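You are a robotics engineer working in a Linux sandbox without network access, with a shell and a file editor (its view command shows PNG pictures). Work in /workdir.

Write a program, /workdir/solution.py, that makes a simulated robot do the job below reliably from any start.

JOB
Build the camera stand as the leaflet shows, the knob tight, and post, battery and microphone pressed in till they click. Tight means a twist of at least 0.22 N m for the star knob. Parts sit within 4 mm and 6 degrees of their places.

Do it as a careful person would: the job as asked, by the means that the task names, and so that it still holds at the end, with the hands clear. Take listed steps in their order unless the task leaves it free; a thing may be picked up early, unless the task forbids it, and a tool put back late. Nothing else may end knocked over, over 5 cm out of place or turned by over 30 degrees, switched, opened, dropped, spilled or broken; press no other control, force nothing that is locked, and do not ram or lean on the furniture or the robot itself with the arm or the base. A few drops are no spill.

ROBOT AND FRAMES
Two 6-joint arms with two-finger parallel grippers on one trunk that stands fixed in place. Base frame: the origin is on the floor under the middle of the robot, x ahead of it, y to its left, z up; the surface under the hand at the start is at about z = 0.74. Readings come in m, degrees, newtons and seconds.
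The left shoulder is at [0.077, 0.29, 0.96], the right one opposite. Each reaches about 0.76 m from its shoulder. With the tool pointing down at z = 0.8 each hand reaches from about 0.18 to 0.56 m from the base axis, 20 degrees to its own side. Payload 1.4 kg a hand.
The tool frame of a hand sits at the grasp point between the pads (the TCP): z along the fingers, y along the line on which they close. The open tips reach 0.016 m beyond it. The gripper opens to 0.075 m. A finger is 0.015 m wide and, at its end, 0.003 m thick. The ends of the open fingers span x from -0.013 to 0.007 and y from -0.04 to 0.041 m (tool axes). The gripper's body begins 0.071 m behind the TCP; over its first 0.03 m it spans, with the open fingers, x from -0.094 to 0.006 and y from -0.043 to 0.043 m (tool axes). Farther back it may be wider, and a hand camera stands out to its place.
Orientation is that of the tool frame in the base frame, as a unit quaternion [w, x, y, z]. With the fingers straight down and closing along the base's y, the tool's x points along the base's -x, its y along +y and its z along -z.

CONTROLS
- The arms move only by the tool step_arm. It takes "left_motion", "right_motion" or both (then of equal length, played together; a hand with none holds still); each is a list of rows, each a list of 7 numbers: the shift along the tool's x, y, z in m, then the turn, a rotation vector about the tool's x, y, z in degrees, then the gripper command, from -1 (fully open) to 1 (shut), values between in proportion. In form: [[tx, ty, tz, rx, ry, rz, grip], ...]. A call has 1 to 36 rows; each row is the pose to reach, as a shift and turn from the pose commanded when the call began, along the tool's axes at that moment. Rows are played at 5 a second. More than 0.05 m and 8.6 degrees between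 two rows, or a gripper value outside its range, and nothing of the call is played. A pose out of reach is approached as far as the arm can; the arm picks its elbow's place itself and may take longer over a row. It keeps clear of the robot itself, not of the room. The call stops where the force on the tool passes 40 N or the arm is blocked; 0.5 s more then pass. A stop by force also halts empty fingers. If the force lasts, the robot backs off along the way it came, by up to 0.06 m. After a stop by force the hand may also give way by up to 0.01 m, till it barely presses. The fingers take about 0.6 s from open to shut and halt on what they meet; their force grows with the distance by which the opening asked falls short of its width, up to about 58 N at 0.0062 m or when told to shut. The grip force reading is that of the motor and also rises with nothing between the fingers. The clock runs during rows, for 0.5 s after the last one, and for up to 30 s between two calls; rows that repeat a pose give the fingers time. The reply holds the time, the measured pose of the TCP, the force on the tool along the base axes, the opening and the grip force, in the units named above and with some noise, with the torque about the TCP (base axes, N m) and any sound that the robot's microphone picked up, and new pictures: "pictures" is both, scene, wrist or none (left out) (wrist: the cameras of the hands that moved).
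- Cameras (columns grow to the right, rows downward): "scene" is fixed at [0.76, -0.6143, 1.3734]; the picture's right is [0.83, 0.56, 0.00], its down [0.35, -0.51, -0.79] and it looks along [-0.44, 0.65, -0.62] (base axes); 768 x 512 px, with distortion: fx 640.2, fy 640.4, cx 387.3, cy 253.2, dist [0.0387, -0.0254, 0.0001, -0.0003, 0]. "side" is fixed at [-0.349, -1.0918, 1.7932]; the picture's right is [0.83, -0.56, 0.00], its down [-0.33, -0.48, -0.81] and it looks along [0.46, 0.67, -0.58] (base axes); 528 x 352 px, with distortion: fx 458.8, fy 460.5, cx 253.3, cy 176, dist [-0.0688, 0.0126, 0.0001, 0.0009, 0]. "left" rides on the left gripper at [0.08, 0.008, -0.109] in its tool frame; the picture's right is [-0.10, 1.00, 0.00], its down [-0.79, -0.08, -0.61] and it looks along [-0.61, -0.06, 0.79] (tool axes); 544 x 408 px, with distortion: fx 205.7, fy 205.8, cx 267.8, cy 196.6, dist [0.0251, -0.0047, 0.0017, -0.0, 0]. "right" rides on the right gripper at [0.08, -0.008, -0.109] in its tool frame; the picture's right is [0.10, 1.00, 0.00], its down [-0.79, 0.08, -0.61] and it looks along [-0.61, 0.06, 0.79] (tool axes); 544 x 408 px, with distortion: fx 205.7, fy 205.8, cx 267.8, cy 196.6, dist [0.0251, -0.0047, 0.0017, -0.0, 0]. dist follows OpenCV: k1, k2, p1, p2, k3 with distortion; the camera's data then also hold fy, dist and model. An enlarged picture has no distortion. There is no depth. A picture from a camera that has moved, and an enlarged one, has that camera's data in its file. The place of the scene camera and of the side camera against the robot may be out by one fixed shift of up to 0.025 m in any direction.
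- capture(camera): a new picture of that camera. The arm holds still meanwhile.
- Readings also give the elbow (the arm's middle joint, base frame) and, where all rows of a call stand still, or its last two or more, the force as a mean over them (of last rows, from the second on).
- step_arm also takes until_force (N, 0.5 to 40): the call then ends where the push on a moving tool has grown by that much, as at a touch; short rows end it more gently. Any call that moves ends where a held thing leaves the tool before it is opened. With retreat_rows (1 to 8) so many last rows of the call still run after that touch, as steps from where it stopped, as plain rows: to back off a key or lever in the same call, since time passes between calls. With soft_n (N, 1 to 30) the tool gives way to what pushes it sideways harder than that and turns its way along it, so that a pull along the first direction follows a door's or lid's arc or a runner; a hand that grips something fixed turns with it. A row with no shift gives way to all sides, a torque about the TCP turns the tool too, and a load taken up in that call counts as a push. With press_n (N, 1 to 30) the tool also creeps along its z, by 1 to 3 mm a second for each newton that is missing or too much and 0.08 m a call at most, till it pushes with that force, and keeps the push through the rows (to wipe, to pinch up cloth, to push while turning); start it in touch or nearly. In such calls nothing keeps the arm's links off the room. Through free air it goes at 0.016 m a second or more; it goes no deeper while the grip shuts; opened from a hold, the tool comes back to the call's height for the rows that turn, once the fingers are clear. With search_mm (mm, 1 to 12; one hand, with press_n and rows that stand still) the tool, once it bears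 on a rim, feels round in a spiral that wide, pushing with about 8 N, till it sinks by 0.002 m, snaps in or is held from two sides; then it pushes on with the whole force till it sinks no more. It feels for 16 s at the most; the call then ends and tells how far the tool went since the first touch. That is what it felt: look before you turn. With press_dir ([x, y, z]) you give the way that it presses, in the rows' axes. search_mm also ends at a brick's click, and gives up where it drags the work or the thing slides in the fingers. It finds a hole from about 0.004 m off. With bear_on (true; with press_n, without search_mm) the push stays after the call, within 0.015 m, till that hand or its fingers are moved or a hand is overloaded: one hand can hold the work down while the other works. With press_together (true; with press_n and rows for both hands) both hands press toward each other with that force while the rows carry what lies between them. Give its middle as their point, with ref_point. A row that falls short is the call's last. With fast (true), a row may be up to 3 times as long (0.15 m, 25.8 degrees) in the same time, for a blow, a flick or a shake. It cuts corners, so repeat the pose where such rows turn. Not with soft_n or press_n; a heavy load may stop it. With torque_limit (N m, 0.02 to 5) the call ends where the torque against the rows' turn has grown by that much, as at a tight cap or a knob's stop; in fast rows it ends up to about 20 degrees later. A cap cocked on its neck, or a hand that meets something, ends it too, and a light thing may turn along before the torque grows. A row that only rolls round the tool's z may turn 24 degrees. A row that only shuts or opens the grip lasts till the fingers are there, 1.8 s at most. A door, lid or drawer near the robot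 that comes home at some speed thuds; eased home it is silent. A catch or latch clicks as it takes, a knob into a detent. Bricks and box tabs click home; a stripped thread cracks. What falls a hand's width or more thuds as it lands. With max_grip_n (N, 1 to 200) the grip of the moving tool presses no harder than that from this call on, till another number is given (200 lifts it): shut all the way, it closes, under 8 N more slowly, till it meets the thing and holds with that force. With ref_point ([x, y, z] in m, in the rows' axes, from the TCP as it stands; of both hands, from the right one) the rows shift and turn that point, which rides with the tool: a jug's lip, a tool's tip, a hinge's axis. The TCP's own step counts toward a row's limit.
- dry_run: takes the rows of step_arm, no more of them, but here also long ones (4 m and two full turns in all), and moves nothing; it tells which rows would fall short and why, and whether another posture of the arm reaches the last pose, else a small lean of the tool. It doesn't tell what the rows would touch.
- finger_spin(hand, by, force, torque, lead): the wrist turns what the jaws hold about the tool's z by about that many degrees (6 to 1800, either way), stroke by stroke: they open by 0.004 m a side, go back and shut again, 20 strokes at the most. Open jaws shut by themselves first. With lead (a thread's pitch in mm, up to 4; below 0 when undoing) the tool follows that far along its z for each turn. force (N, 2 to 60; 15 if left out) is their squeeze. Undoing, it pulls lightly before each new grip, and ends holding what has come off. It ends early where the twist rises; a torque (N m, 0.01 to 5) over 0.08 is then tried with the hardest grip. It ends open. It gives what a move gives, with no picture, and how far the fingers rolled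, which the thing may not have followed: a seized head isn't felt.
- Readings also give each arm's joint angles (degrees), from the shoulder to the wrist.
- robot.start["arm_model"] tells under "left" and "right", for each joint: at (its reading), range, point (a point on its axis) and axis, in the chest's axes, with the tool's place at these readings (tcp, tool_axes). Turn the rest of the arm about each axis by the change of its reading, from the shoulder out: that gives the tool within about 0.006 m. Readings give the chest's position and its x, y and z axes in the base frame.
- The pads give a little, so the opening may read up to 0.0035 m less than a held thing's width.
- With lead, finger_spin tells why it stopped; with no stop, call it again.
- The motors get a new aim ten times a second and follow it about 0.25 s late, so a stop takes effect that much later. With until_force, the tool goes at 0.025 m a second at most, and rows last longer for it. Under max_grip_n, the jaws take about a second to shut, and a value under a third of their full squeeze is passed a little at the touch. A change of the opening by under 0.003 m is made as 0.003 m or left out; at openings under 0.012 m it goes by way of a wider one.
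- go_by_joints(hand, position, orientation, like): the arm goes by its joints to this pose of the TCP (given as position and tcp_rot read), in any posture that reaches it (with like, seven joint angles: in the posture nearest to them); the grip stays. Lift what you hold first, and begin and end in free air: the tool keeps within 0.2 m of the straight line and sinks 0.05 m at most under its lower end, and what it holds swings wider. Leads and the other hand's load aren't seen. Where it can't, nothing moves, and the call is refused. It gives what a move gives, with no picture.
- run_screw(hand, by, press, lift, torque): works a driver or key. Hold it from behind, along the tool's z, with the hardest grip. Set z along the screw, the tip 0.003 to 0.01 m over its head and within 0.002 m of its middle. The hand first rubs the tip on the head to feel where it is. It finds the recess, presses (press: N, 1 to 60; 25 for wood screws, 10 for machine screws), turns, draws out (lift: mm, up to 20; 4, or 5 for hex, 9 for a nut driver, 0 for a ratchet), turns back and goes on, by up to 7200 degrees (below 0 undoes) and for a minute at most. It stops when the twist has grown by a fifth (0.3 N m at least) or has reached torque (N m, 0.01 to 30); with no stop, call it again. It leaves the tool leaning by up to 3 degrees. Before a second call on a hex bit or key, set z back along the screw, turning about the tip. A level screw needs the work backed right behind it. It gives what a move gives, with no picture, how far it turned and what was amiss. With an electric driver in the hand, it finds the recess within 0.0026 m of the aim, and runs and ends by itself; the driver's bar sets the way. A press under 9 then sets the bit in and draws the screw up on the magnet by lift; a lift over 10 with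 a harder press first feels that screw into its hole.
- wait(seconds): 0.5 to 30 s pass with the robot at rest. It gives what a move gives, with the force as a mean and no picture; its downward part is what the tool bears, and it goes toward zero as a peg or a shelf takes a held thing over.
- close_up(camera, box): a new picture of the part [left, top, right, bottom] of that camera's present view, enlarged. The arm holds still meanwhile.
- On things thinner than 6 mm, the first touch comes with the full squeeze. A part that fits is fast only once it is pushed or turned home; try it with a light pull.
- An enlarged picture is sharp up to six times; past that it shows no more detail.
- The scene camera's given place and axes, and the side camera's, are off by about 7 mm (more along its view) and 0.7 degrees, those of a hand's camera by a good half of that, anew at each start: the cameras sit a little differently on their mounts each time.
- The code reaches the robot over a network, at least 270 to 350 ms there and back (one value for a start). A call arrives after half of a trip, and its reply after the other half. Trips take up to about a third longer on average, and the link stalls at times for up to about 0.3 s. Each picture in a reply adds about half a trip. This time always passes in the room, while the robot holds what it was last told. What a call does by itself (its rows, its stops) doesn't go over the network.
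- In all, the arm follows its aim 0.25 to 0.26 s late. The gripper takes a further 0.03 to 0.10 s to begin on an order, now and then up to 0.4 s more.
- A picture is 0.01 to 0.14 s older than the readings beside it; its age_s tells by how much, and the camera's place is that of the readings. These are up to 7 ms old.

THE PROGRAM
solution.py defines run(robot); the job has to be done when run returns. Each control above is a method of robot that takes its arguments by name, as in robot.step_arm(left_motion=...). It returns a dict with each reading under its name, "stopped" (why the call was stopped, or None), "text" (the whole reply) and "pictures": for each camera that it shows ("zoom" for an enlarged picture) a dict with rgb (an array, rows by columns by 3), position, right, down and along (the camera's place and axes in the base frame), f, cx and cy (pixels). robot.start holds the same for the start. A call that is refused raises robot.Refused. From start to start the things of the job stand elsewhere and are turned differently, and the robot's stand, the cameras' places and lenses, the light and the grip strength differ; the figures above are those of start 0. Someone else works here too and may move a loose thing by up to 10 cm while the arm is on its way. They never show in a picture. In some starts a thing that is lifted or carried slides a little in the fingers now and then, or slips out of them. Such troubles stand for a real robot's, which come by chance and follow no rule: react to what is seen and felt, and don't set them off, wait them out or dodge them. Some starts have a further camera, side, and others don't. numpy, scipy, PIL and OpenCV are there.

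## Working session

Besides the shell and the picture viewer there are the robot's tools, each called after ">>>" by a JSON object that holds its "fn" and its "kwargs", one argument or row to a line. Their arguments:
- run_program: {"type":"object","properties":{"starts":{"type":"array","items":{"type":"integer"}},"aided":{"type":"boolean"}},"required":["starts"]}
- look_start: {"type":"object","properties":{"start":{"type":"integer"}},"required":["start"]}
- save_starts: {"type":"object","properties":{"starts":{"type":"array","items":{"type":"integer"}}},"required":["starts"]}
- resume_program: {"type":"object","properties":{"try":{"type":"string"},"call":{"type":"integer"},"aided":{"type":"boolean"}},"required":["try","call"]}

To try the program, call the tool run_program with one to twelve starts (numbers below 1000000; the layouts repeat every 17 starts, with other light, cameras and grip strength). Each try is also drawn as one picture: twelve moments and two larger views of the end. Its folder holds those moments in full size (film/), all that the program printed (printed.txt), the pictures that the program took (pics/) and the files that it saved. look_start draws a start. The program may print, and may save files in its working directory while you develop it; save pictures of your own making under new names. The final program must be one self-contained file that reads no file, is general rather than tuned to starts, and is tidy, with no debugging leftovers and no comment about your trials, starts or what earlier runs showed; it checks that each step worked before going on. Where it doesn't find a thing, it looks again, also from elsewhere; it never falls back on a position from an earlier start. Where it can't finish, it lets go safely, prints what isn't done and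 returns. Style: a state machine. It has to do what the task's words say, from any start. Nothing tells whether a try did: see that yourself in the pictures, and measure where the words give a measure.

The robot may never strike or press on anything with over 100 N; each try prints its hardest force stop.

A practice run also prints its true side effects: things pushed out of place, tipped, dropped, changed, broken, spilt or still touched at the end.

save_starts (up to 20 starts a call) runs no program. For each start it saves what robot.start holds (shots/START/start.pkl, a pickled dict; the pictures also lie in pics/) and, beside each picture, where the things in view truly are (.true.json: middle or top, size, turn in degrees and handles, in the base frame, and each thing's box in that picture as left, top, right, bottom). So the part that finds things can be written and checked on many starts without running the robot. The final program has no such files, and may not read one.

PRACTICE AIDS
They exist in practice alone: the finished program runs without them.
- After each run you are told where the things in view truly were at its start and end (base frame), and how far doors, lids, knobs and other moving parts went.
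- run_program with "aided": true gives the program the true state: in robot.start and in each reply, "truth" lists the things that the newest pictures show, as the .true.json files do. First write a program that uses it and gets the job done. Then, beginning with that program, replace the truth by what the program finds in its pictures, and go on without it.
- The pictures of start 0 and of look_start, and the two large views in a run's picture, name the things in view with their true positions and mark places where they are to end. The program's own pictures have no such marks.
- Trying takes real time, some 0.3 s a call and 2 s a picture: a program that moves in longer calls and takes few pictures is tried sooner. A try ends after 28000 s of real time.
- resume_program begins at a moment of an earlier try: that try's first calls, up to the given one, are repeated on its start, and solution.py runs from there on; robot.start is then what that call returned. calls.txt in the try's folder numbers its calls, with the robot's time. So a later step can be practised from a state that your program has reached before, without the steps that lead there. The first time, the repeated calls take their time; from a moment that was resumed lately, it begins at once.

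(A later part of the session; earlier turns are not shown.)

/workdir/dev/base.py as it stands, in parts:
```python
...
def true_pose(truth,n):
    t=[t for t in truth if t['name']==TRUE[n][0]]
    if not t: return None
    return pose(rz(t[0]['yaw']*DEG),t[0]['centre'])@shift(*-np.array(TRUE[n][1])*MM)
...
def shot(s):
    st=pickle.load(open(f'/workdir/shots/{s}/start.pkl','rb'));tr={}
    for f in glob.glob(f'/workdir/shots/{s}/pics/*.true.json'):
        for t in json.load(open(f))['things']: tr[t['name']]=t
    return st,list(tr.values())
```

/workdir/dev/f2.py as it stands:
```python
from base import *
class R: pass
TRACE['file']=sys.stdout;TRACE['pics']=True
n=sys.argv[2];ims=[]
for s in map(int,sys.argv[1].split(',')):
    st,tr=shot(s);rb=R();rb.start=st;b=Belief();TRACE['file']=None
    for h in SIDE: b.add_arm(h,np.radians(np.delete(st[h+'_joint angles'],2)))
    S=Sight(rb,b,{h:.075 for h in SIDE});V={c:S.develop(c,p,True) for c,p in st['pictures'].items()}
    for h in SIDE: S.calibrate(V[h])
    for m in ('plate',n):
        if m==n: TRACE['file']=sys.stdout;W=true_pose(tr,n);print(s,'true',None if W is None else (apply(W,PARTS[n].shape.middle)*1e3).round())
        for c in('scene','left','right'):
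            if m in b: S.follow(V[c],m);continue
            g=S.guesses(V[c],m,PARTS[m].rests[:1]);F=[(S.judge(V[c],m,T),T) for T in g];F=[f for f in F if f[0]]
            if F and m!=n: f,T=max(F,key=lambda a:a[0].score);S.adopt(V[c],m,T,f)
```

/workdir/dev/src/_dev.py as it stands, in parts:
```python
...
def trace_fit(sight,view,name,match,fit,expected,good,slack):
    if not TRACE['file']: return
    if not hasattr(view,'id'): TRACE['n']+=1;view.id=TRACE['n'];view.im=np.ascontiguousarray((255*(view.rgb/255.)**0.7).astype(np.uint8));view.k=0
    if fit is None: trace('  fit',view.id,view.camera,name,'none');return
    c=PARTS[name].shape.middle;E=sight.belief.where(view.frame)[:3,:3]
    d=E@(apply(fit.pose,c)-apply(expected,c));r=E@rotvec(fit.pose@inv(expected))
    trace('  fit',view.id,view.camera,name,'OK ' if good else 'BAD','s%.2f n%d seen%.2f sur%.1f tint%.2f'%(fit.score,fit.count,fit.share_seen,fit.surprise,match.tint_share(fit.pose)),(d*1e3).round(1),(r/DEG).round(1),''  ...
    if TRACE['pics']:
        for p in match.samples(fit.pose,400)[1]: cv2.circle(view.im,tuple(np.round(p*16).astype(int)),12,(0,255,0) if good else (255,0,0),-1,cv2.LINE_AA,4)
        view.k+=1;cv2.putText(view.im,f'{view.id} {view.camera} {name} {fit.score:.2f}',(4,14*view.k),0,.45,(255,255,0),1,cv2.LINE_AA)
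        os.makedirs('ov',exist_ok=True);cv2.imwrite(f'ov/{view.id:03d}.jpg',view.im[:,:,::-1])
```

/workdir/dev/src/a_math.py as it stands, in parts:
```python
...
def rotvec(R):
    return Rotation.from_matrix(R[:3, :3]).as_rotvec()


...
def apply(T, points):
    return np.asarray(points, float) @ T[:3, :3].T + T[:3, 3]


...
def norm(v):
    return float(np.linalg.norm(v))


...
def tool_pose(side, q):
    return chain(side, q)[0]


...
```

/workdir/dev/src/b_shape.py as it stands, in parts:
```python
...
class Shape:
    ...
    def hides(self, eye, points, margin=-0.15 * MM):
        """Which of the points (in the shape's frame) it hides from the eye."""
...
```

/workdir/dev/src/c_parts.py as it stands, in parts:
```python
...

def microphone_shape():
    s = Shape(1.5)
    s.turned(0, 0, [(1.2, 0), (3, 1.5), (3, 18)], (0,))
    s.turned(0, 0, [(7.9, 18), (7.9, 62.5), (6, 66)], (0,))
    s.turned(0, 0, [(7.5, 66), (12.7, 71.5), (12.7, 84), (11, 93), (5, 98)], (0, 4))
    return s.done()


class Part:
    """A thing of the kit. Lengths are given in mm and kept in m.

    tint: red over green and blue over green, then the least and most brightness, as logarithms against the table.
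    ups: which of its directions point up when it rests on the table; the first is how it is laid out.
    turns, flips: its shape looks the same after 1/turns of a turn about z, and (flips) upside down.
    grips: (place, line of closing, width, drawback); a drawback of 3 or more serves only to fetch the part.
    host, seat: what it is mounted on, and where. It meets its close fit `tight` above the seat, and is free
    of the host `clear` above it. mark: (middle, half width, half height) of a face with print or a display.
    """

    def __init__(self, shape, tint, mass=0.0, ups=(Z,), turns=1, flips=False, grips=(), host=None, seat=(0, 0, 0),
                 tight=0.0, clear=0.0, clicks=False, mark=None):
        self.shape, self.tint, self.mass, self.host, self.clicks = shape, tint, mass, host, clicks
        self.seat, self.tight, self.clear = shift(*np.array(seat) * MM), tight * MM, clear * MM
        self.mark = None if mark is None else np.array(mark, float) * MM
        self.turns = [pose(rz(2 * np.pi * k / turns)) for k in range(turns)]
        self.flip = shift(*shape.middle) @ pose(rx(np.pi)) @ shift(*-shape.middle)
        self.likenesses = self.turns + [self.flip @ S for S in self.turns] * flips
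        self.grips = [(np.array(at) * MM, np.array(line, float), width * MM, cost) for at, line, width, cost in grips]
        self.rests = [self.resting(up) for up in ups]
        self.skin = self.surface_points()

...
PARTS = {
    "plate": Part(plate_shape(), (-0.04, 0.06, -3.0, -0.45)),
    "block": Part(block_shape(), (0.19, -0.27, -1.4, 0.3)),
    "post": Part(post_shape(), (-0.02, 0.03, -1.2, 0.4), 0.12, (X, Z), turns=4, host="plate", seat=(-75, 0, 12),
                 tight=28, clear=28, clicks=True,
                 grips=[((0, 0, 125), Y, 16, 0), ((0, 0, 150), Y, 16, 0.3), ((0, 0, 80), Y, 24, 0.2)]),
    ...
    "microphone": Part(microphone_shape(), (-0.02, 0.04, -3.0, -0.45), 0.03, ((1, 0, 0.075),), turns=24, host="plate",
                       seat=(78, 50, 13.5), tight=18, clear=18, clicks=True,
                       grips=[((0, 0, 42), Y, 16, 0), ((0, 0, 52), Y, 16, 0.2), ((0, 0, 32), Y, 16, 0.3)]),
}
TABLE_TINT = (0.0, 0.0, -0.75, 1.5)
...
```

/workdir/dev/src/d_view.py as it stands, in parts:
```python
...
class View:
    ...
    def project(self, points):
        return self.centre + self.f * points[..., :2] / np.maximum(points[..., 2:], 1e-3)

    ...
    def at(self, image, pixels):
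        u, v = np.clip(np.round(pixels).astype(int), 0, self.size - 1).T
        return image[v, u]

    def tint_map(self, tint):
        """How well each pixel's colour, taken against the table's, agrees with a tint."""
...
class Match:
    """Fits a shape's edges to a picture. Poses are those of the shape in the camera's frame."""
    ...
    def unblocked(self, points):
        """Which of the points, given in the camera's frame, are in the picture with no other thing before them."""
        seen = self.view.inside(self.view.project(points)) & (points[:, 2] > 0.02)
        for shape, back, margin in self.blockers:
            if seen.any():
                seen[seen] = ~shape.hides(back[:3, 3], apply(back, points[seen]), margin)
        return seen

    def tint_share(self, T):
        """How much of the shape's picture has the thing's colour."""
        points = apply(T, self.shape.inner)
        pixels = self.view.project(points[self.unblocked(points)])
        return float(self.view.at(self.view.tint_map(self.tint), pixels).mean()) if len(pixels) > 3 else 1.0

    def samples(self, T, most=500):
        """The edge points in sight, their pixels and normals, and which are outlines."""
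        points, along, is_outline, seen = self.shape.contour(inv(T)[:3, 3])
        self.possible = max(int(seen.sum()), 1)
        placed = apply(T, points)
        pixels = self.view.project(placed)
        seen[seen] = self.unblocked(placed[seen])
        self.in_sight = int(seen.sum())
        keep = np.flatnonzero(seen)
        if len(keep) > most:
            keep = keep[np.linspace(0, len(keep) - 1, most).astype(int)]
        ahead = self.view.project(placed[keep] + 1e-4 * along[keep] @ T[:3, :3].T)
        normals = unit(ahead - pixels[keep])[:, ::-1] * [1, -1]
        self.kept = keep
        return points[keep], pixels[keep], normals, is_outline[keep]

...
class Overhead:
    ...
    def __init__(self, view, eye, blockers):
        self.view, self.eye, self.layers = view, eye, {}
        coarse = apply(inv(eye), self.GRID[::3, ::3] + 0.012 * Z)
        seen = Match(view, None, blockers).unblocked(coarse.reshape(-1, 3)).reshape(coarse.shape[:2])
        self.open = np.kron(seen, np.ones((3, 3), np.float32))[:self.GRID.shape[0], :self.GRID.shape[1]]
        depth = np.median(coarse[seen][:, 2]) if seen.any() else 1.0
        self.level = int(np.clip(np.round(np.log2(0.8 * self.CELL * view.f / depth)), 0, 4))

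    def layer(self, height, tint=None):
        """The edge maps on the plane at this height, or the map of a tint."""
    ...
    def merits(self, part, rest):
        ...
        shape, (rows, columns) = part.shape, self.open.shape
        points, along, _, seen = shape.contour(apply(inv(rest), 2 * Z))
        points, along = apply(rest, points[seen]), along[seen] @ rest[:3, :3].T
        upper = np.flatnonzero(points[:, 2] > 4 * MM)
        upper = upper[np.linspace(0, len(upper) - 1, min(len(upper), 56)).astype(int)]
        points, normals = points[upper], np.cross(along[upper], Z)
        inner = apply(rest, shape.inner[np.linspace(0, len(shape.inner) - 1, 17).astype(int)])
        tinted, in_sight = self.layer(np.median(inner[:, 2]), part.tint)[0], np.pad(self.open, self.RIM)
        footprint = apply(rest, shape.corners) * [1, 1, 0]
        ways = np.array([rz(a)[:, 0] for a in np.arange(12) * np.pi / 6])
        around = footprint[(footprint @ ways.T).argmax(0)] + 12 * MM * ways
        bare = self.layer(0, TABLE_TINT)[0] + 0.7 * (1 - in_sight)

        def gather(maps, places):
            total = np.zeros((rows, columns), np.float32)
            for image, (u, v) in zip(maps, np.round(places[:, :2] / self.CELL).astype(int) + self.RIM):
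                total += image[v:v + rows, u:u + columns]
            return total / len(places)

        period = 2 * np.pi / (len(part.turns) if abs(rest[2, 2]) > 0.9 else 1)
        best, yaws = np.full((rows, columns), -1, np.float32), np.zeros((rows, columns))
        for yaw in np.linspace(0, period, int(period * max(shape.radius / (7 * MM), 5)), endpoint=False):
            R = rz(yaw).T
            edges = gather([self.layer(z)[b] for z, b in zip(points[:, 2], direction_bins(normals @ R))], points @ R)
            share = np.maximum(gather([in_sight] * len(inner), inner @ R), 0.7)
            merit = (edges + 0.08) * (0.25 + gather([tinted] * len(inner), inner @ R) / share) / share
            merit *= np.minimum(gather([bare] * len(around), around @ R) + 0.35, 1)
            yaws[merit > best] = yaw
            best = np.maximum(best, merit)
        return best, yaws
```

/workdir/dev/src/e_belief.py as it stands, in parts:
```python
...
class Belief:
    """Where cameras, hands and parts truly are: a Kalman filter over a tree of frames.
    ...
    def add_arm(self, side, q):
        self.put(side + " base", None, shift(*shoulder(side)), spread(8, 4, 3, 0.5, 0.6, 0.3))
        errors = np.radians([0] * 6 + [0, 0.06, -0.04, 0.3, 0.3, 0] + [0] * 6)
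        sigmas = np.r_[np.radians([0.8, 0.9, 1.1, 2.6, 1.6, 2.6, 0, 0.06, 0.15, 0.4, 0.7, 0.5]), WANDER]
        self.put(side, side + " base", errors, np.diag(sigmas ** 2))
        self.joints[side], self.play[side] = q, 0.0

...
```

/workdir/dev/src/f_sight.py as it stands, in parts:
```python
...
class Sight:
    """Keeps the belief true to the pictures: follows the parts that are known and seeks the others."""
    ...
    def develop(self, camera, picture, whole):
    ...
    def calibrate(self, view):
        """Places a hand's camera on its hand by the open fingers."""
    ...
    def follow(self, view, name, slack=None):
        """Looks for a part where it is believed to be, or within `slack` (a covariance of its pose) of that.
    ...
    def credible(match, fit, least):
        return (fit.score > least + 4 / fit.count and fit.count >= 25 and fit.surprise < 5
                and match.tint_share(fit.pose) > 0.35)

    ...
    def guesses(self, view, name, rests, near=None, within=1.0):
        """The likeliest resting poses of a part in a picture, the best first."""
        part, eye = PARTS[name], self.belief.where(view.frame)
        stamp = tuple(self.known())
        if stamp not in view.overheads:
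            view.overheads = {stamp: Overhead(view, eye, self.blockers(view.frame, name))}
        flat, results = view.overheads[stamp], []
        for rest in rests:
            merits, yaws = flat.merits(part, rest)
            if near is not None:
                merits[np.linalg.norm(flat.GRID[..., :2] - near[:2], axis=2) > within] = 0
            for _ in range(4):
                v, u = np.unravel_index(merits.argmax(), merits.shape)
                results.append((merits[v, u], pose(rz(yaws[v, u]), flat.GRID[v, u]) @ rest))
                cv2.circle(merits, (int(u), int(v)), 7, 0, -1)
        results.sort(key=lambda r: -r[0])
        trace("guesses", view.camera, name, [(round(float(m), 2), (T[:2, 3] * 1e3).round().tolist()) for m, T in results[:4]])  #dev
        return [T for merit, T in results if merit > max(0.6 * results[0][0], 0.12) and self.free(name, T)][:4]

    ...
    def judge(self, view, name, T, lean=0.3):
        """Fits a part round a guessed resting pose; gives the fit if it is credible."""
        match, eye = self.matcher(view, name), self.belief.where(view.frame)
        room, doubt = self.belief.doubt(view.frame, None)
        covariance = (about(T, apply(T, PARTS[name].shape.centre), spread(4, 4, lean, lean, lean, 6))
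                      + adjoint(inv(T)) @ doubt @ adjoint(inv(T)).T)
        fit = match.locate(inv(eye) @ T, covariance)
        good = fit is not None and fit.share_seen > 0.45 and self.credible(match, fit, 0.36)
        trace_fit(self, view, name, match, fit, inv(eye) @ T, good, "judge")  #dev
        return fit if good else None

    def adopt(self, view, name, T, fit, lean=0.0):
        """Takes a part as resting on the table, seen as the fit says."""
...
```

```bash
cd /workdir/dev && python3 - <<'E'
s=open('src/d_view.py').read()
s=s.replace('''        footprint = apply(rest, shape.corners) * [1, 1, 0]
        ways = np.array([rz(a)[:, 0] for a in np.arange(12) * np.pi / 6])
        around = footprint[(footprint @ ways.T).argmax(0)] + 12 * MM * ways
        bare = self.layer(0, TABLE_TINT)[0] + 0.7 * (1 - in_sight)
''','''        around = np.vstack([points + 11 * MM * normals, points - 11 * MM * normals]) * [1, 1, 0]
        around = around[~shape.hides(apply(inv(rest), 2 * Z), apply(inv(rest), around), 8 * MM)]
        around = around[np.linspace(0, len(around) - 1, 20).astype(int)]
        bare = self.layer(np.median(inner[:, 2]), TABLE_TINT)[0] * (1 - part.stands_out * tinted) + 0.6 * (1 - in_sight)
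''')
s=s.replace("merit *= np.minimum(gather([bare] * len(around), around @ R) + 0.35, 1)","merit *= np.minimum(gather([bare] * len(around), around @ R) + 0.15, 1) ** 2")
s=s.replace('''    def samples(self, T, most=500):''','''    def contrast(self, T):
        """How much of the shape's outline has the thing's colour on one side only."""
        points, pixels, normals, is_outline = self.samples(T, 200)
        reach = (2 * MM * self.view.f / apply(T, self.shape.middle)[2] + 1.5) * normals
        one, other = (self.view.at(self.view.tint_map(self.tint), pixels + s * reach) for s in (-1, 1))
        return float(np.abs(one - other)[is_outline].sum() / max(is_outline.sum(), 1))

    def samples(self, T, most=500):''')
open('src/d_view.py','w').write(s)
s=open('src/c_parts.py').read()
s=s.replace('''        self.seat, self.tight''','''        self.stands_out = np.hypot(*tint[:2]) > 0.2 or tint[3] < -0.3
        self.seat, self.tight''');open('src/c_parts.py','w').write(s)
s=open('src/_dev.py').read()
s=s.replace("tint%.2f'%(fit.score,fit.count,fit.share_seen,fit.surprise,match.tint_share(fit.pose))","tint%.2f c%.2f'%(fit.score,fit.count,fit.share_seen,fit.surprise,match.tint_share(fit.pose),match.contrast(fit.pose))");open('src/_dev.py','w').write(s)
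E
export OMP_NUM_THREADS=1 OPENBLAS_NUM_THREADS=1; python3 f2.py 17,19,20,24,38 microphone | cut -c1-130 | sed 's/microphone//'
```

```text
17 true [255. 173. 750.]
0 guesses scene  [(0.41, [332.0, -93.0]), (0.38, [332.0, -126.0]), (0.36, [712.0, -76.0]), (0.35, [330.0, -105.0])]
0   fit 1 scene  OK  s0.48 n118 seen0.68 sur1.3 tint1.00 c0.03 [9.6 0.9 1.4] [-0.  -0.   2.8] judge
0   fit 1 scene  BAD s0.37 n139 seen1.00 sur1.0 tint0.81 c0.58 [4.3 1.3 2.6] [-0.1 -0.2  2.5] judge
0 guesses left  [(0.54, [332.0, -81.0]), (0.46, [284.0, 434.0]), (0.45, [332.0, -105.0]), (0.44, [385.0, 432.0])]
0   fit 2 left  BAD s0.23 n192 seen1.00 sur0.8 tint0.77 c0.44 [-5.1  2.9  0.8] [ 0.   0.1 -3. ] judge
0   fit 2 left  BAD s0.24 n176 seen1.00 sur1.7 tint0.77 c0.44 [-6.7  2.4  1.4] [ 0.1 -0.   9.2] judge
0 guesses right  [(0.56, [332.0, -87.0]), (0.44, [588.0, 489.0]), (0.43, [332.0, -111.0]), (0.43, [648.0, 535.0])]
0   fit 3 right  OK  s0.56 n89 seen0.52 sur1.7 tint0.99 c0.70 [-14.8   2.1  -6.8] [-0.5  0.5 -3.9] judge
0   fit 3 right  BAD s0.38 n120 seen0.69 sur2.2 tint1.00 c0.19 [ 8.5 -8.8  0.1] [-0.3  0.  10.1] judge
0   fit 3 right  BAD s0.50 n51 seen0.43 sur2.4 tint1.00 c0.80 [-19.2   1.5 -11.7] [-0.9  0.7  5.1] judge
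19 true [672. 138. 750.]
0 guesses scene  [(0.37, [849.0, -254.0]), (0.36, [770.0, -306.0]), (0.35, [335.0, 246.0]), (0.34, [540.0, -164.0])]
0   fit 4 scene  BAD s0.34 n148 seen1.00 sur1.0 tint0.68 c0.50 [-5.1 -1.7 -3.1] [ 0.1  0.3 -1.2] judge
0   fit 4 scene  BAD s0.27 n192 seen1.00 sur1.1 tint0.79 c0.70 [8. 0. 2.] [-0.1 -0.1 -0.4] judge
0   fit 4 scene  BAD s0.39 n117 seen0.71 sur1.6 tint0.86 c0.51 [ 3.  10.7  0.9] [ 0.1  0.1 -1. ] judge
0 guesses left  [(0.57, [408.0, 471.0]), (0.52, [395.0, -53.0]), (0.5, [593.0, 473.0]), (0.43, [385.0, 477.0])]
0   fit 5 left  BAD s0.33 n124 seen0.71 sur2.3 tint0.75 c0.46 [-11.6   5.   -0.8] [-0.1  0.1 11.4] judge
0   fit 5 left  BAD s0.37 n102 seen0.59 sur1.2 tint0.97 c0.24 [ 9.8 -1.7 -0.7] [-0.1 -0.3  1.2] judge
0   fit 5 left  BAD s0.29 n128 seen0.67 sur1.6 tint0.59 c0.44 [ 7.6 -1.2 -3.1] [-0.3  0.  -8.3] judge
0   fit 5 left  BAD s0.32 n118 seen0.67 sur1.1 tint0.81 c0.50 [ 7.6  4.6 -0. ] [ 0.  -0.1  3.3] judge
0 guesses right  [(0.38, [395.0, -62.0]), (0.37, [619.0, 463.0]), (0.35, [637.0, 475.0]), (0.34, [403.0, 8.0])]
0   fit 6 right  OK  s0.46 n109 seen0.56 sur1.5 tint0.94 c0.49 [6.8 0.2 0.1] [ 0.1 -0.1  8.4] judge
0   fit 6 right  BAD s0.62 n54 seen0.45 sur2.8 tint0.97 c0.28 [-4.6  8.   2.5] [ 0.3 -0.2 16.9] judge
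0   fit 6 right  OK  s0.46 n102 seen0.80 sur1.4 tint0.96 c0.51 [7.1 2.8 4. ] [ 0.4 -0.3  5.4] judge
20 true [304. 176. 750.]
0 guesses scene  [(0.54, [489.0, -183.0]), (0.46, [396.0, -92.0]), (0.45, [300.0, 214.0]), (0.41, [850.0, -203.0])]
0   fit 7 scene  OK  s0.78 n77 seen0.62 sur1.8 tint0.86 c0.92 [ 0.5 10.1  1.4] [ 0.2  0.2 -5.2] judge
0   fit 7 scene  OK  s0.42 n134 seen1.00 sur1.4 tint0.75 c0.51 [-6.5 -0.9 -4.1] [0.1 0.4 3.3] judge
0 guesses left  [(0.64, [584.0, 434.0]), (0.58, [667.0, 432.0]), (0.55, [376.0, 435.0]), (0.52, [610.0, 435.0])]
0   fit 8 left  BAD s0.28 n179 seen1.00 sur2.1 tint0.73 c0.47 [-18.7   6.1  -1.8] [-0.1  0.5 -3.4] judge
0   fit 8 left  BAD s0.36 n132 seen1.00 sur2.5 tint0.71 c0.69 [-15.    1.   -4.9] [-0.3  0.4  9.4] judge
0   fit 8 left  BAD s0.31 n137 seen0.76 sur0.7 tint0.86 c0.55 [-2.2  3.5  0. ] [-0.   0.   3.7] judge
0   fit 8 left  BAD s0.25 n160 seen1.00 sur0.7 tint0.71 c0.50 [-5.   3.5 -0.5] [-0.   0.2  1. ] judge
0 guesses right  [(0.51, [310.0, 218.0]), (0.46, [393.0, -83.0]), (0.43, [395.0, -81.0]), (0.38, [305.0, 123.0])]
0   fit 9 right  OK  s0.70 n149 seen1.00 sur1.7 tint0.79 c0.69 [-2.3  9.6 -1.4] [-0.1 -0.2  2.1] judge
0   fit 9 right  BAD s0.38 n115 seen0.60 sur1.3 tint0.97 c0.26 [ 9.1  2.3 -0.3] [ 0.2 -0.2 -1.9] judge
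0   fit 9 right  BAD s0.31 n179 seen1.00 sur1.1 tint0.70 c0.33 [0.  6.1 2.8] [0.5 0.1 3.1] judge
24 true [ 535. -101.  750.]
0 guesses scene  [(0.61, [426.0, -144.0]), (0.5, [327.0, -47.0]), (0.48, [462.0, -144.0]), (0.46, [375.0, -146.0])]
0   fit 10 scene  OK  s0.48 n120 seen0.63 sur2.1 tint0.94 c0.55 [-1.9  5.2  0.4] [ -0.    0.1 -12.4] judge
0 guesses left  [(0.61, [323.0, -26.0]), (0.5, [539.0, 428.0]), (0.49, [324.0, -38.0]), (0.49, [323.0, -77.0])]
0   fit 11 left  BAD s0.30 n148 seen0.85 sur0.8 tint0.58 c0.45 [5.7 2.6 2.4] [ 0.2 -0.2 -0.7] judge
0 guesses right  [(0.52, [327.0, -47.0]), (0.5, [323.0, -29.0]), (0.47, [323.0, -74.0]), (0.46, [569.0, -129.0])]
0   fit 12 right  OK  s0.71 n161 seen1.00 sur1.4 tint0.72 c0.78 [ 7.1 -1.1 -0.3] [0.  0.  6.2] judge
38 true [563. 279. 750.]
0 guesses scene  [(0.47, [397.0, -279.0]), (0.47, [334.0, -167.0]), (0.4, [730.0, -34.0]), (0.4, [212.0, -108.0])]
0   fit 13 scene  BAD s0.32 n153 seen1.00 sur1.7 tint0.68 c0.44 [  6.7 -12.2   1.4] [-0.1  0.   1.3] judge
0   fit 13 scene  OK  s0.42 n149 seen0.86 sur0.4 tint0.87 c0.46 [-0.3  0.9  0.1] [0.  0.  2.3] judge
0 guesses left  [(0.43, [337.0, -135.0]), (0.43, [409.0, 489.0]), (0.37, [329.0, 491.0]), (0.35, [331.0, -155.0])]
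0   fit 14 left  BAD s0.34 n123 seen0.70 sur1.1 tint0.65 c0.44 [-5.8  2.5  1.2] [0.1 0.  5.7] judge
0   fit 14 left  BAD s0.26 n154 seen0.81 sur1.0 tint0.52 c0.35 [-6.1  2.6  0.7] [ 0.   0.1 -4.4] judge
0 guesses right  [(0.43, [341.0, -152.0]), (0.43, [331.0, -158.0]), (0.42, [628.0, 385.0]), (0.39, [610.0, 373.0])]
0   fit 15 right  OK  s0.56 n108 seen0.89 sur2.5 tint0.97 c0.33 [15.8  0.7  6.8] [ 0.6 -0.4  7.5] judge
0   fit 15 right  OK  s0.43 n108 seen0.89 sur2.5 tint0.96 c0.35 [15.7  3.3  5.1] [ 0.5 -0.4  8.3] judge
```

```bash
cd /workdir && python3 -c "
import cv2
im=cv2.imread('view/microphone.png');print(im.shape);cv2.imwrite('view/v.png',cv2.resize(im,None,fx=0.6,fy=0.6,interpolation=cv2.INTER_AREA))"
```

```text
(410, 1632, 3)
```

View /workdir/view/v.png

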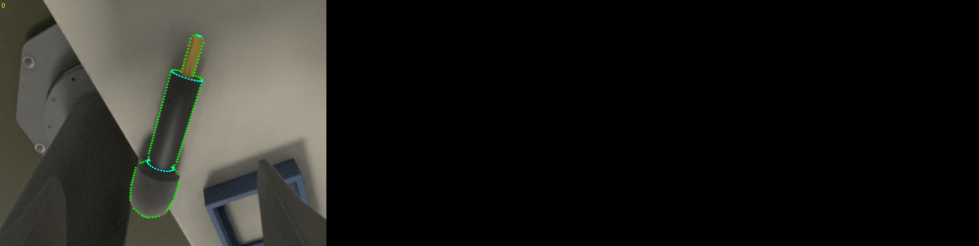

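```bash
cd /workdir/dev && python3 - <<'E'
s=open('src/d_view.py').read()
s=s.replace('''            yaws[merit > best] = yaw
''','''            if part.accent:
                merit *= 0.3 + gather([accent] * len(spots), spots @ R)
            yaws[merit > best] = yaw
''')
s=s.replace('''
        def gather(maps, places):''','''        if part.accent:
            spots = apply(rest, part.accent[0])
            accent = cv2.dilate(self.layer(spots[0, 2], part.accent[1])[0], np.ones((3, 3)))

        def gather(maps, places):''')
s=s.replace("seen = Match(view, None, blockers).unblocked(coarse","seen = Match(view, None, [(*b[:2], b[2] + 4 * MM) for b in blockers]).unblocked(coarse")
s=s.replace('''    def tint_share(self, T):
        """How much of the shape's picture has the thing's colour."""
        points = apply(T, self.shape.inner)
        pixels = self.view.project(points[self.unblocked(points)])
        return float(self.view.at(self.view.tint_map(self.tint), pixels).mean()) if len(pixels) > 3 else 1.0
''','''    def tint_share(self, T):
        """How much of the shape's picture has the thing's colour."""
        points = apply(T, self.shape.inner)
        pixels = self.view.project(points[self.unblocked(points)])
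        return float(self.view.at(self.view.tint_map(self.tint), pixels).mean()) if len(pixels) > 3 else 1.0

    def shows_accent(self, T, spots, tint):
        points = apply(T, spots)
        pixels = self.view.project(points[self.unblocked(points)])
        near = cv2.dilate(self.view.tint_map(tint), np.ones((3, 3)))
        return len(pixels) > 1 and self.view.at(near, pixels).mean() > 0.4
''')
i=s.index('    def contrast(self, T):');j=s.index('    def samples(self, T, most=500):');s=s[:i]+s[j:]
open('src/d_view.py','w').write(s)
s=open('src/c_parts.py').read()
s=s.replace("clicks=False, mark=None):","clicks=False, mark=None, accent=None):").replace('''        self.turns = [pose''','''        self.accent = accent and (np.array(accent[0]) * MM, accent[1])
        self.turns = [pose''')
s=s.replace("seat=(78, 50, 13.5), tight=18, clear=18, clicks=True,","seat=(78, 50, 13.5), tight=18, clear=18, clicks=True,\n                       accent=([(0, 0, 4), (0, 0, 8), (0, 0, 12), (0, 0, 15)], (0.16, -0.48, -1.3, 0.6)),")
s=s.replace("of a face with print or a display.\n","of a face with print or a display.\n    accent: some points of another colour, and its tint.\n")
open('src/c_parts.py','w').write(s)
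s=open('src/_dev.py').read()
s=s.replace("match.contrast(fit.pose)","match.shows_accent(fit.pose,*PARTS[name].accent) if PARTS[name].accent else 0");open('src/_dev.py','w').write(s)
s=open('src/f_sight.py').read()
s=s.replace('''self.credible(match, fit, 0.36)
''','''self.credible(match, fit, 0.4)
        if good and PARTS[name].accent:
            good = match.shows_accent(fit.pose, *PARTS[name].accent)
''').replace("max(0.6 * results[0][0], 0.12)","max(0.6 * results[0][0], 0.1)");open('src/f_sight.py','w').write(s)
E
cat > f3.py <<'E'
from base import *
class R: pass
# true tint of the plug
for s in range(17,34):
    st,tr=shot(s);rb=R();rb.start=st;b=Belief()
    for h in SIDE: b.add_arm(h,np.radians(np.delete(st[h+'_joint angles'],2)))
    S=Sight(rb,b,{h:.075 for h in SIDE});V={c:S.develop(c,p,True) for c,p in st['pictures'].items()}
    for h in SIDE: S.calibrate(V[h])
    W=true_pose(tr,'microphone');line=f'{s} '+('' if W is None else str((apply(W,PARTS['microphone'].shape.middle)*1e3).round()))
    for m in ('plate','block','microphone'):
        for c in('scene','left','right'):
            if m in b: S.follow(V[c],m);continue
            g=S.guesses(V[c],m,PARTS[m].rests[:1]);F=[(S.judge(V[c],m,T),T) for T in g];F=[f for f in F if f[0]]
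            if F and m!='microphone': f,T=max(F,key=lambda a:a[0].score);S.adopt(V[c],m,T,f)
            if m=='microphone':
                d=lambda T:'%.0f'%(norm(apply(T,PARTS[m].shape.middle)-apply(W,PARTS[m].shape.middle))*1e3) if W is not None else '?'
                line+=f' |{c[0]} '+' '.join(d(T)+''.join('*%.2f'%f.score for f,U in F if U is T) for T in g)
    print(line,flush=True)
E
export OMP_NUM_THREADS=1 OPENBLAS_NUM_THREADS=1; python3 f3.py
```

```text
17 [255. 173. 750.] |s 500 124 247 |l 5*0.72 |r 3*0.62
18 [388. 329. 750.] |s 7*0.63 |l 8*0.61 |r 5*0.75
19 [672. 138. 750.] |s 4*0.67 233 |l 468 348 218 464 |r 351 334 718 282
20 [304. 176. 750.] |s 539 205 |l 7*0.70 |r 6*0.72
21 [563. 279. 750.] |s 516 533 79 105 |l 211 372 206 455 |r 6*0.57 121 126 11*0.58
22 [548. 235. 750.] |s 308 319 |l 541 2 |r 283 283 230
23 [501. 161. 750.] |s 245 140 |l 636 649 320 357 |r 283 296 590
24 [ 535. -101.  750.] |s 8*0.72 |l 209 343 |r 6*0.72
25 [510. 178. 750.] |s 317 521 |l 517 187 266 18*0.62 |r 23
26 [615. 252. 750.] |s 194 16*0.57 |l 7 279 397 |r 358 334 711
27 [253.  58. 750.] |s 429 6*0.72 211 |l 2*0.59 |r 5*0.72
28 [540.  67. 750.] |s 212 |l 3*0.44 |r 130 305 577
29 [546. 137. 750.] |s 4*0.63 305 65 |l 288 295 525 297 |r 177 183 296 321
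30 [541. 170. 750.] |s 12*0.62 258 323 70 |l 6 379 |r 292 256 531
31 [479. 214. 750.] |s 332 147 407 |l 2*0.55 216 |r 286 292 154 383
32 [688. 197. 750.] |s 243 14 68 88 |l 459 455 381 365 |r 341 391 355 327
33 [467. 288. 750.] |s 300 151 401 267 |l 199 209 209 219 |r 10*0.72
```

```bash
cd /workdir/dev
python3 - <<'E'
from base import *
L=pickle.load(open('/workdir/runs/007_start0/log.pkl','rb'))
for h in SIDE:
    D=[]
    for tag,C,r in L:
        if h+'_joint angles' in r:
            q=np.radians(np.delete(r[h+'_joint angles'],2));T=tool_pose(h,q);w=r[h+'_tcp_rot']
            R=Rotation.from_quat([*w[1:],w[0]]).as_matrix()
            D.append(np.r_[(np.array(r[h+'_position'])-T[:3,3])*1e3,rotvec(R@T[:3,:3].T)/DEG])
    D=np.array(D);print(h,D.mean(0),D.std(0))
print(L[5][2].keys());print(L[5][2]['text'])
print([ (r['chest position'],r['chest axes'][0]) for t,C,r in L[:6]])
print([r['text'] for t,C,r in L if r.get('stopped')][0])
E
```

```text
left [ 0.23 -0.03 -0.2   0.05  0.05  0.02] [0.24 0.14 0.19 0.04 0.04 0.05]
right [ 0.05  0.04  0.07  0.   -0.02 -0.02] [0.24 0.28 0.21 0.05 0.07 0.05]
dict_keys(['stopped', 'text', 'time_s', 'left_position', 'left_tcp_rot', 'left_ft_force', 'left_mean force', 'left_ft_torque', 'left_grip_width', 'left_grasp_force', 'left_joint angles', 'left_elbow', 'right_position', 'right_tcp_rot', 'right_ft_force', 'right_mean force', 'right_ft_torque', 'right_grip_width', 'right_grasp_force', 'right_joint angles', 'right_elbow', "right joints allow a turn about the tool's z of", 'chest position', 'chest axes', 'truth', 'pictures'])
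time_s: 9.7
left_position: [0.2516, 0.2694, 0.9995]
left_tcp_rot: [0.052, -0.002, 0.999, 0.002]
left_ft_force: [1.7, -0.1, 0.1]
left_mean force: [1.15, -0.69, 0.99]
left_ft_torque: [0.0, -0.04, 0.04]
left_grip_width: 0.075
left_grasp_force: 0.0
left_joint angles: [8.1, -12.7, 0.0, 110.7, 76.2, 91.0, 8.3]
left_elbow: [0.022, 0.3051, 1.2179]
right_position: [0.3919, -0.1037, 0.7673]
right_tcp_rot: [0.003, -0.269, 0.963, 0.002]
right_ft_force: [-0.2, -0.7, 6.7]
right_mean force: [-1.23, -0.44, 7.9]
right_ft_torque: [0.05, -0.07, 0.0]
right_grip_width: 0.0
right_grasp_force: 42.7
right_joint angles: [30.6, 47.0, 0.0, 88.4, 44.3, 89.9, -0.6]
right_elbow: [0.2431, -0.192, 1.14]
right joints allow a turn about the tool's z of: [120.0, -120.0]
chest position: [-0.0002, -0.0, 0.96]
chest axes: [[1.0, 0.0, 0.0001], [0.0, 1.0, 0.0], [-0.0001, 0.0, 1.0]]
[([-0.0001, -0.0, 0.96], [1.0, 0.0004, 0.0]), ([-0.0001, -0.0, 0.96], [1.0, 0.0, 0.0]), ([-0.0001, -0.0, 0.96], [1.0, 0.0, 0.0]), ([-0.0001, -0.0, 0.96], [1.0, 0.0, 0.0]), ([-0.0002, -0.0, 0.96], [1.0, 0.0, 0.0001]), ([-0.0002, -0.0, 0.96], [1.0, 0.0, 0.0001])]
time_s: 38.5
left_position: [0.2515, 0.2692, 0.9989]
left_tcp_rot: [0.051, -0.002, 0.999, 0.002]
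left_ft_force: [-0.5, 0.1, -1.0]
left_ft_torque: [0.03, 0.01, 0.0]
left_grip_width: 0.075
left_grasp_force: 0.1
left_joint angles: [8.2, -12.8, 0.0, 110.8, 76.1, 91.1, 8.3]
left_elbow: [0.022, 0.3051, 1.2168]
right_position: [0.395, -0.1014, 0.7726]
right_tcp_rot: [0.3, -0.257, 0.915, 0.082]
right_ft_force: [-0.2, 1.5, 0.2]
right_ft_torque: [-0.05, 0.04, 0.03]
right_grip_width: 0.0
right_grasp_force: 0.5
right_joint angles: [30.7, 26.0, 0.0, 132.2, -14.5, 89.8, -0.7]
right_elbow: [0.177, -0.2308, 1.197]
right joints allow a turn about the tool's z of: [120.0, -120.0]
chest position: [-0.0001, -0.0, 0.96]
chest axes: [[1.0, 0.0, 0.0], [0.0, 1.0, 0.0], [0.0, 0.0, 1.0]]
stops so far: 1, the hardest at 40 N
stopped in row 3 (right hand): the force on the tool passed its limit at 40 N (the readings are from after the stop); the commanded pose is now the measured one
```

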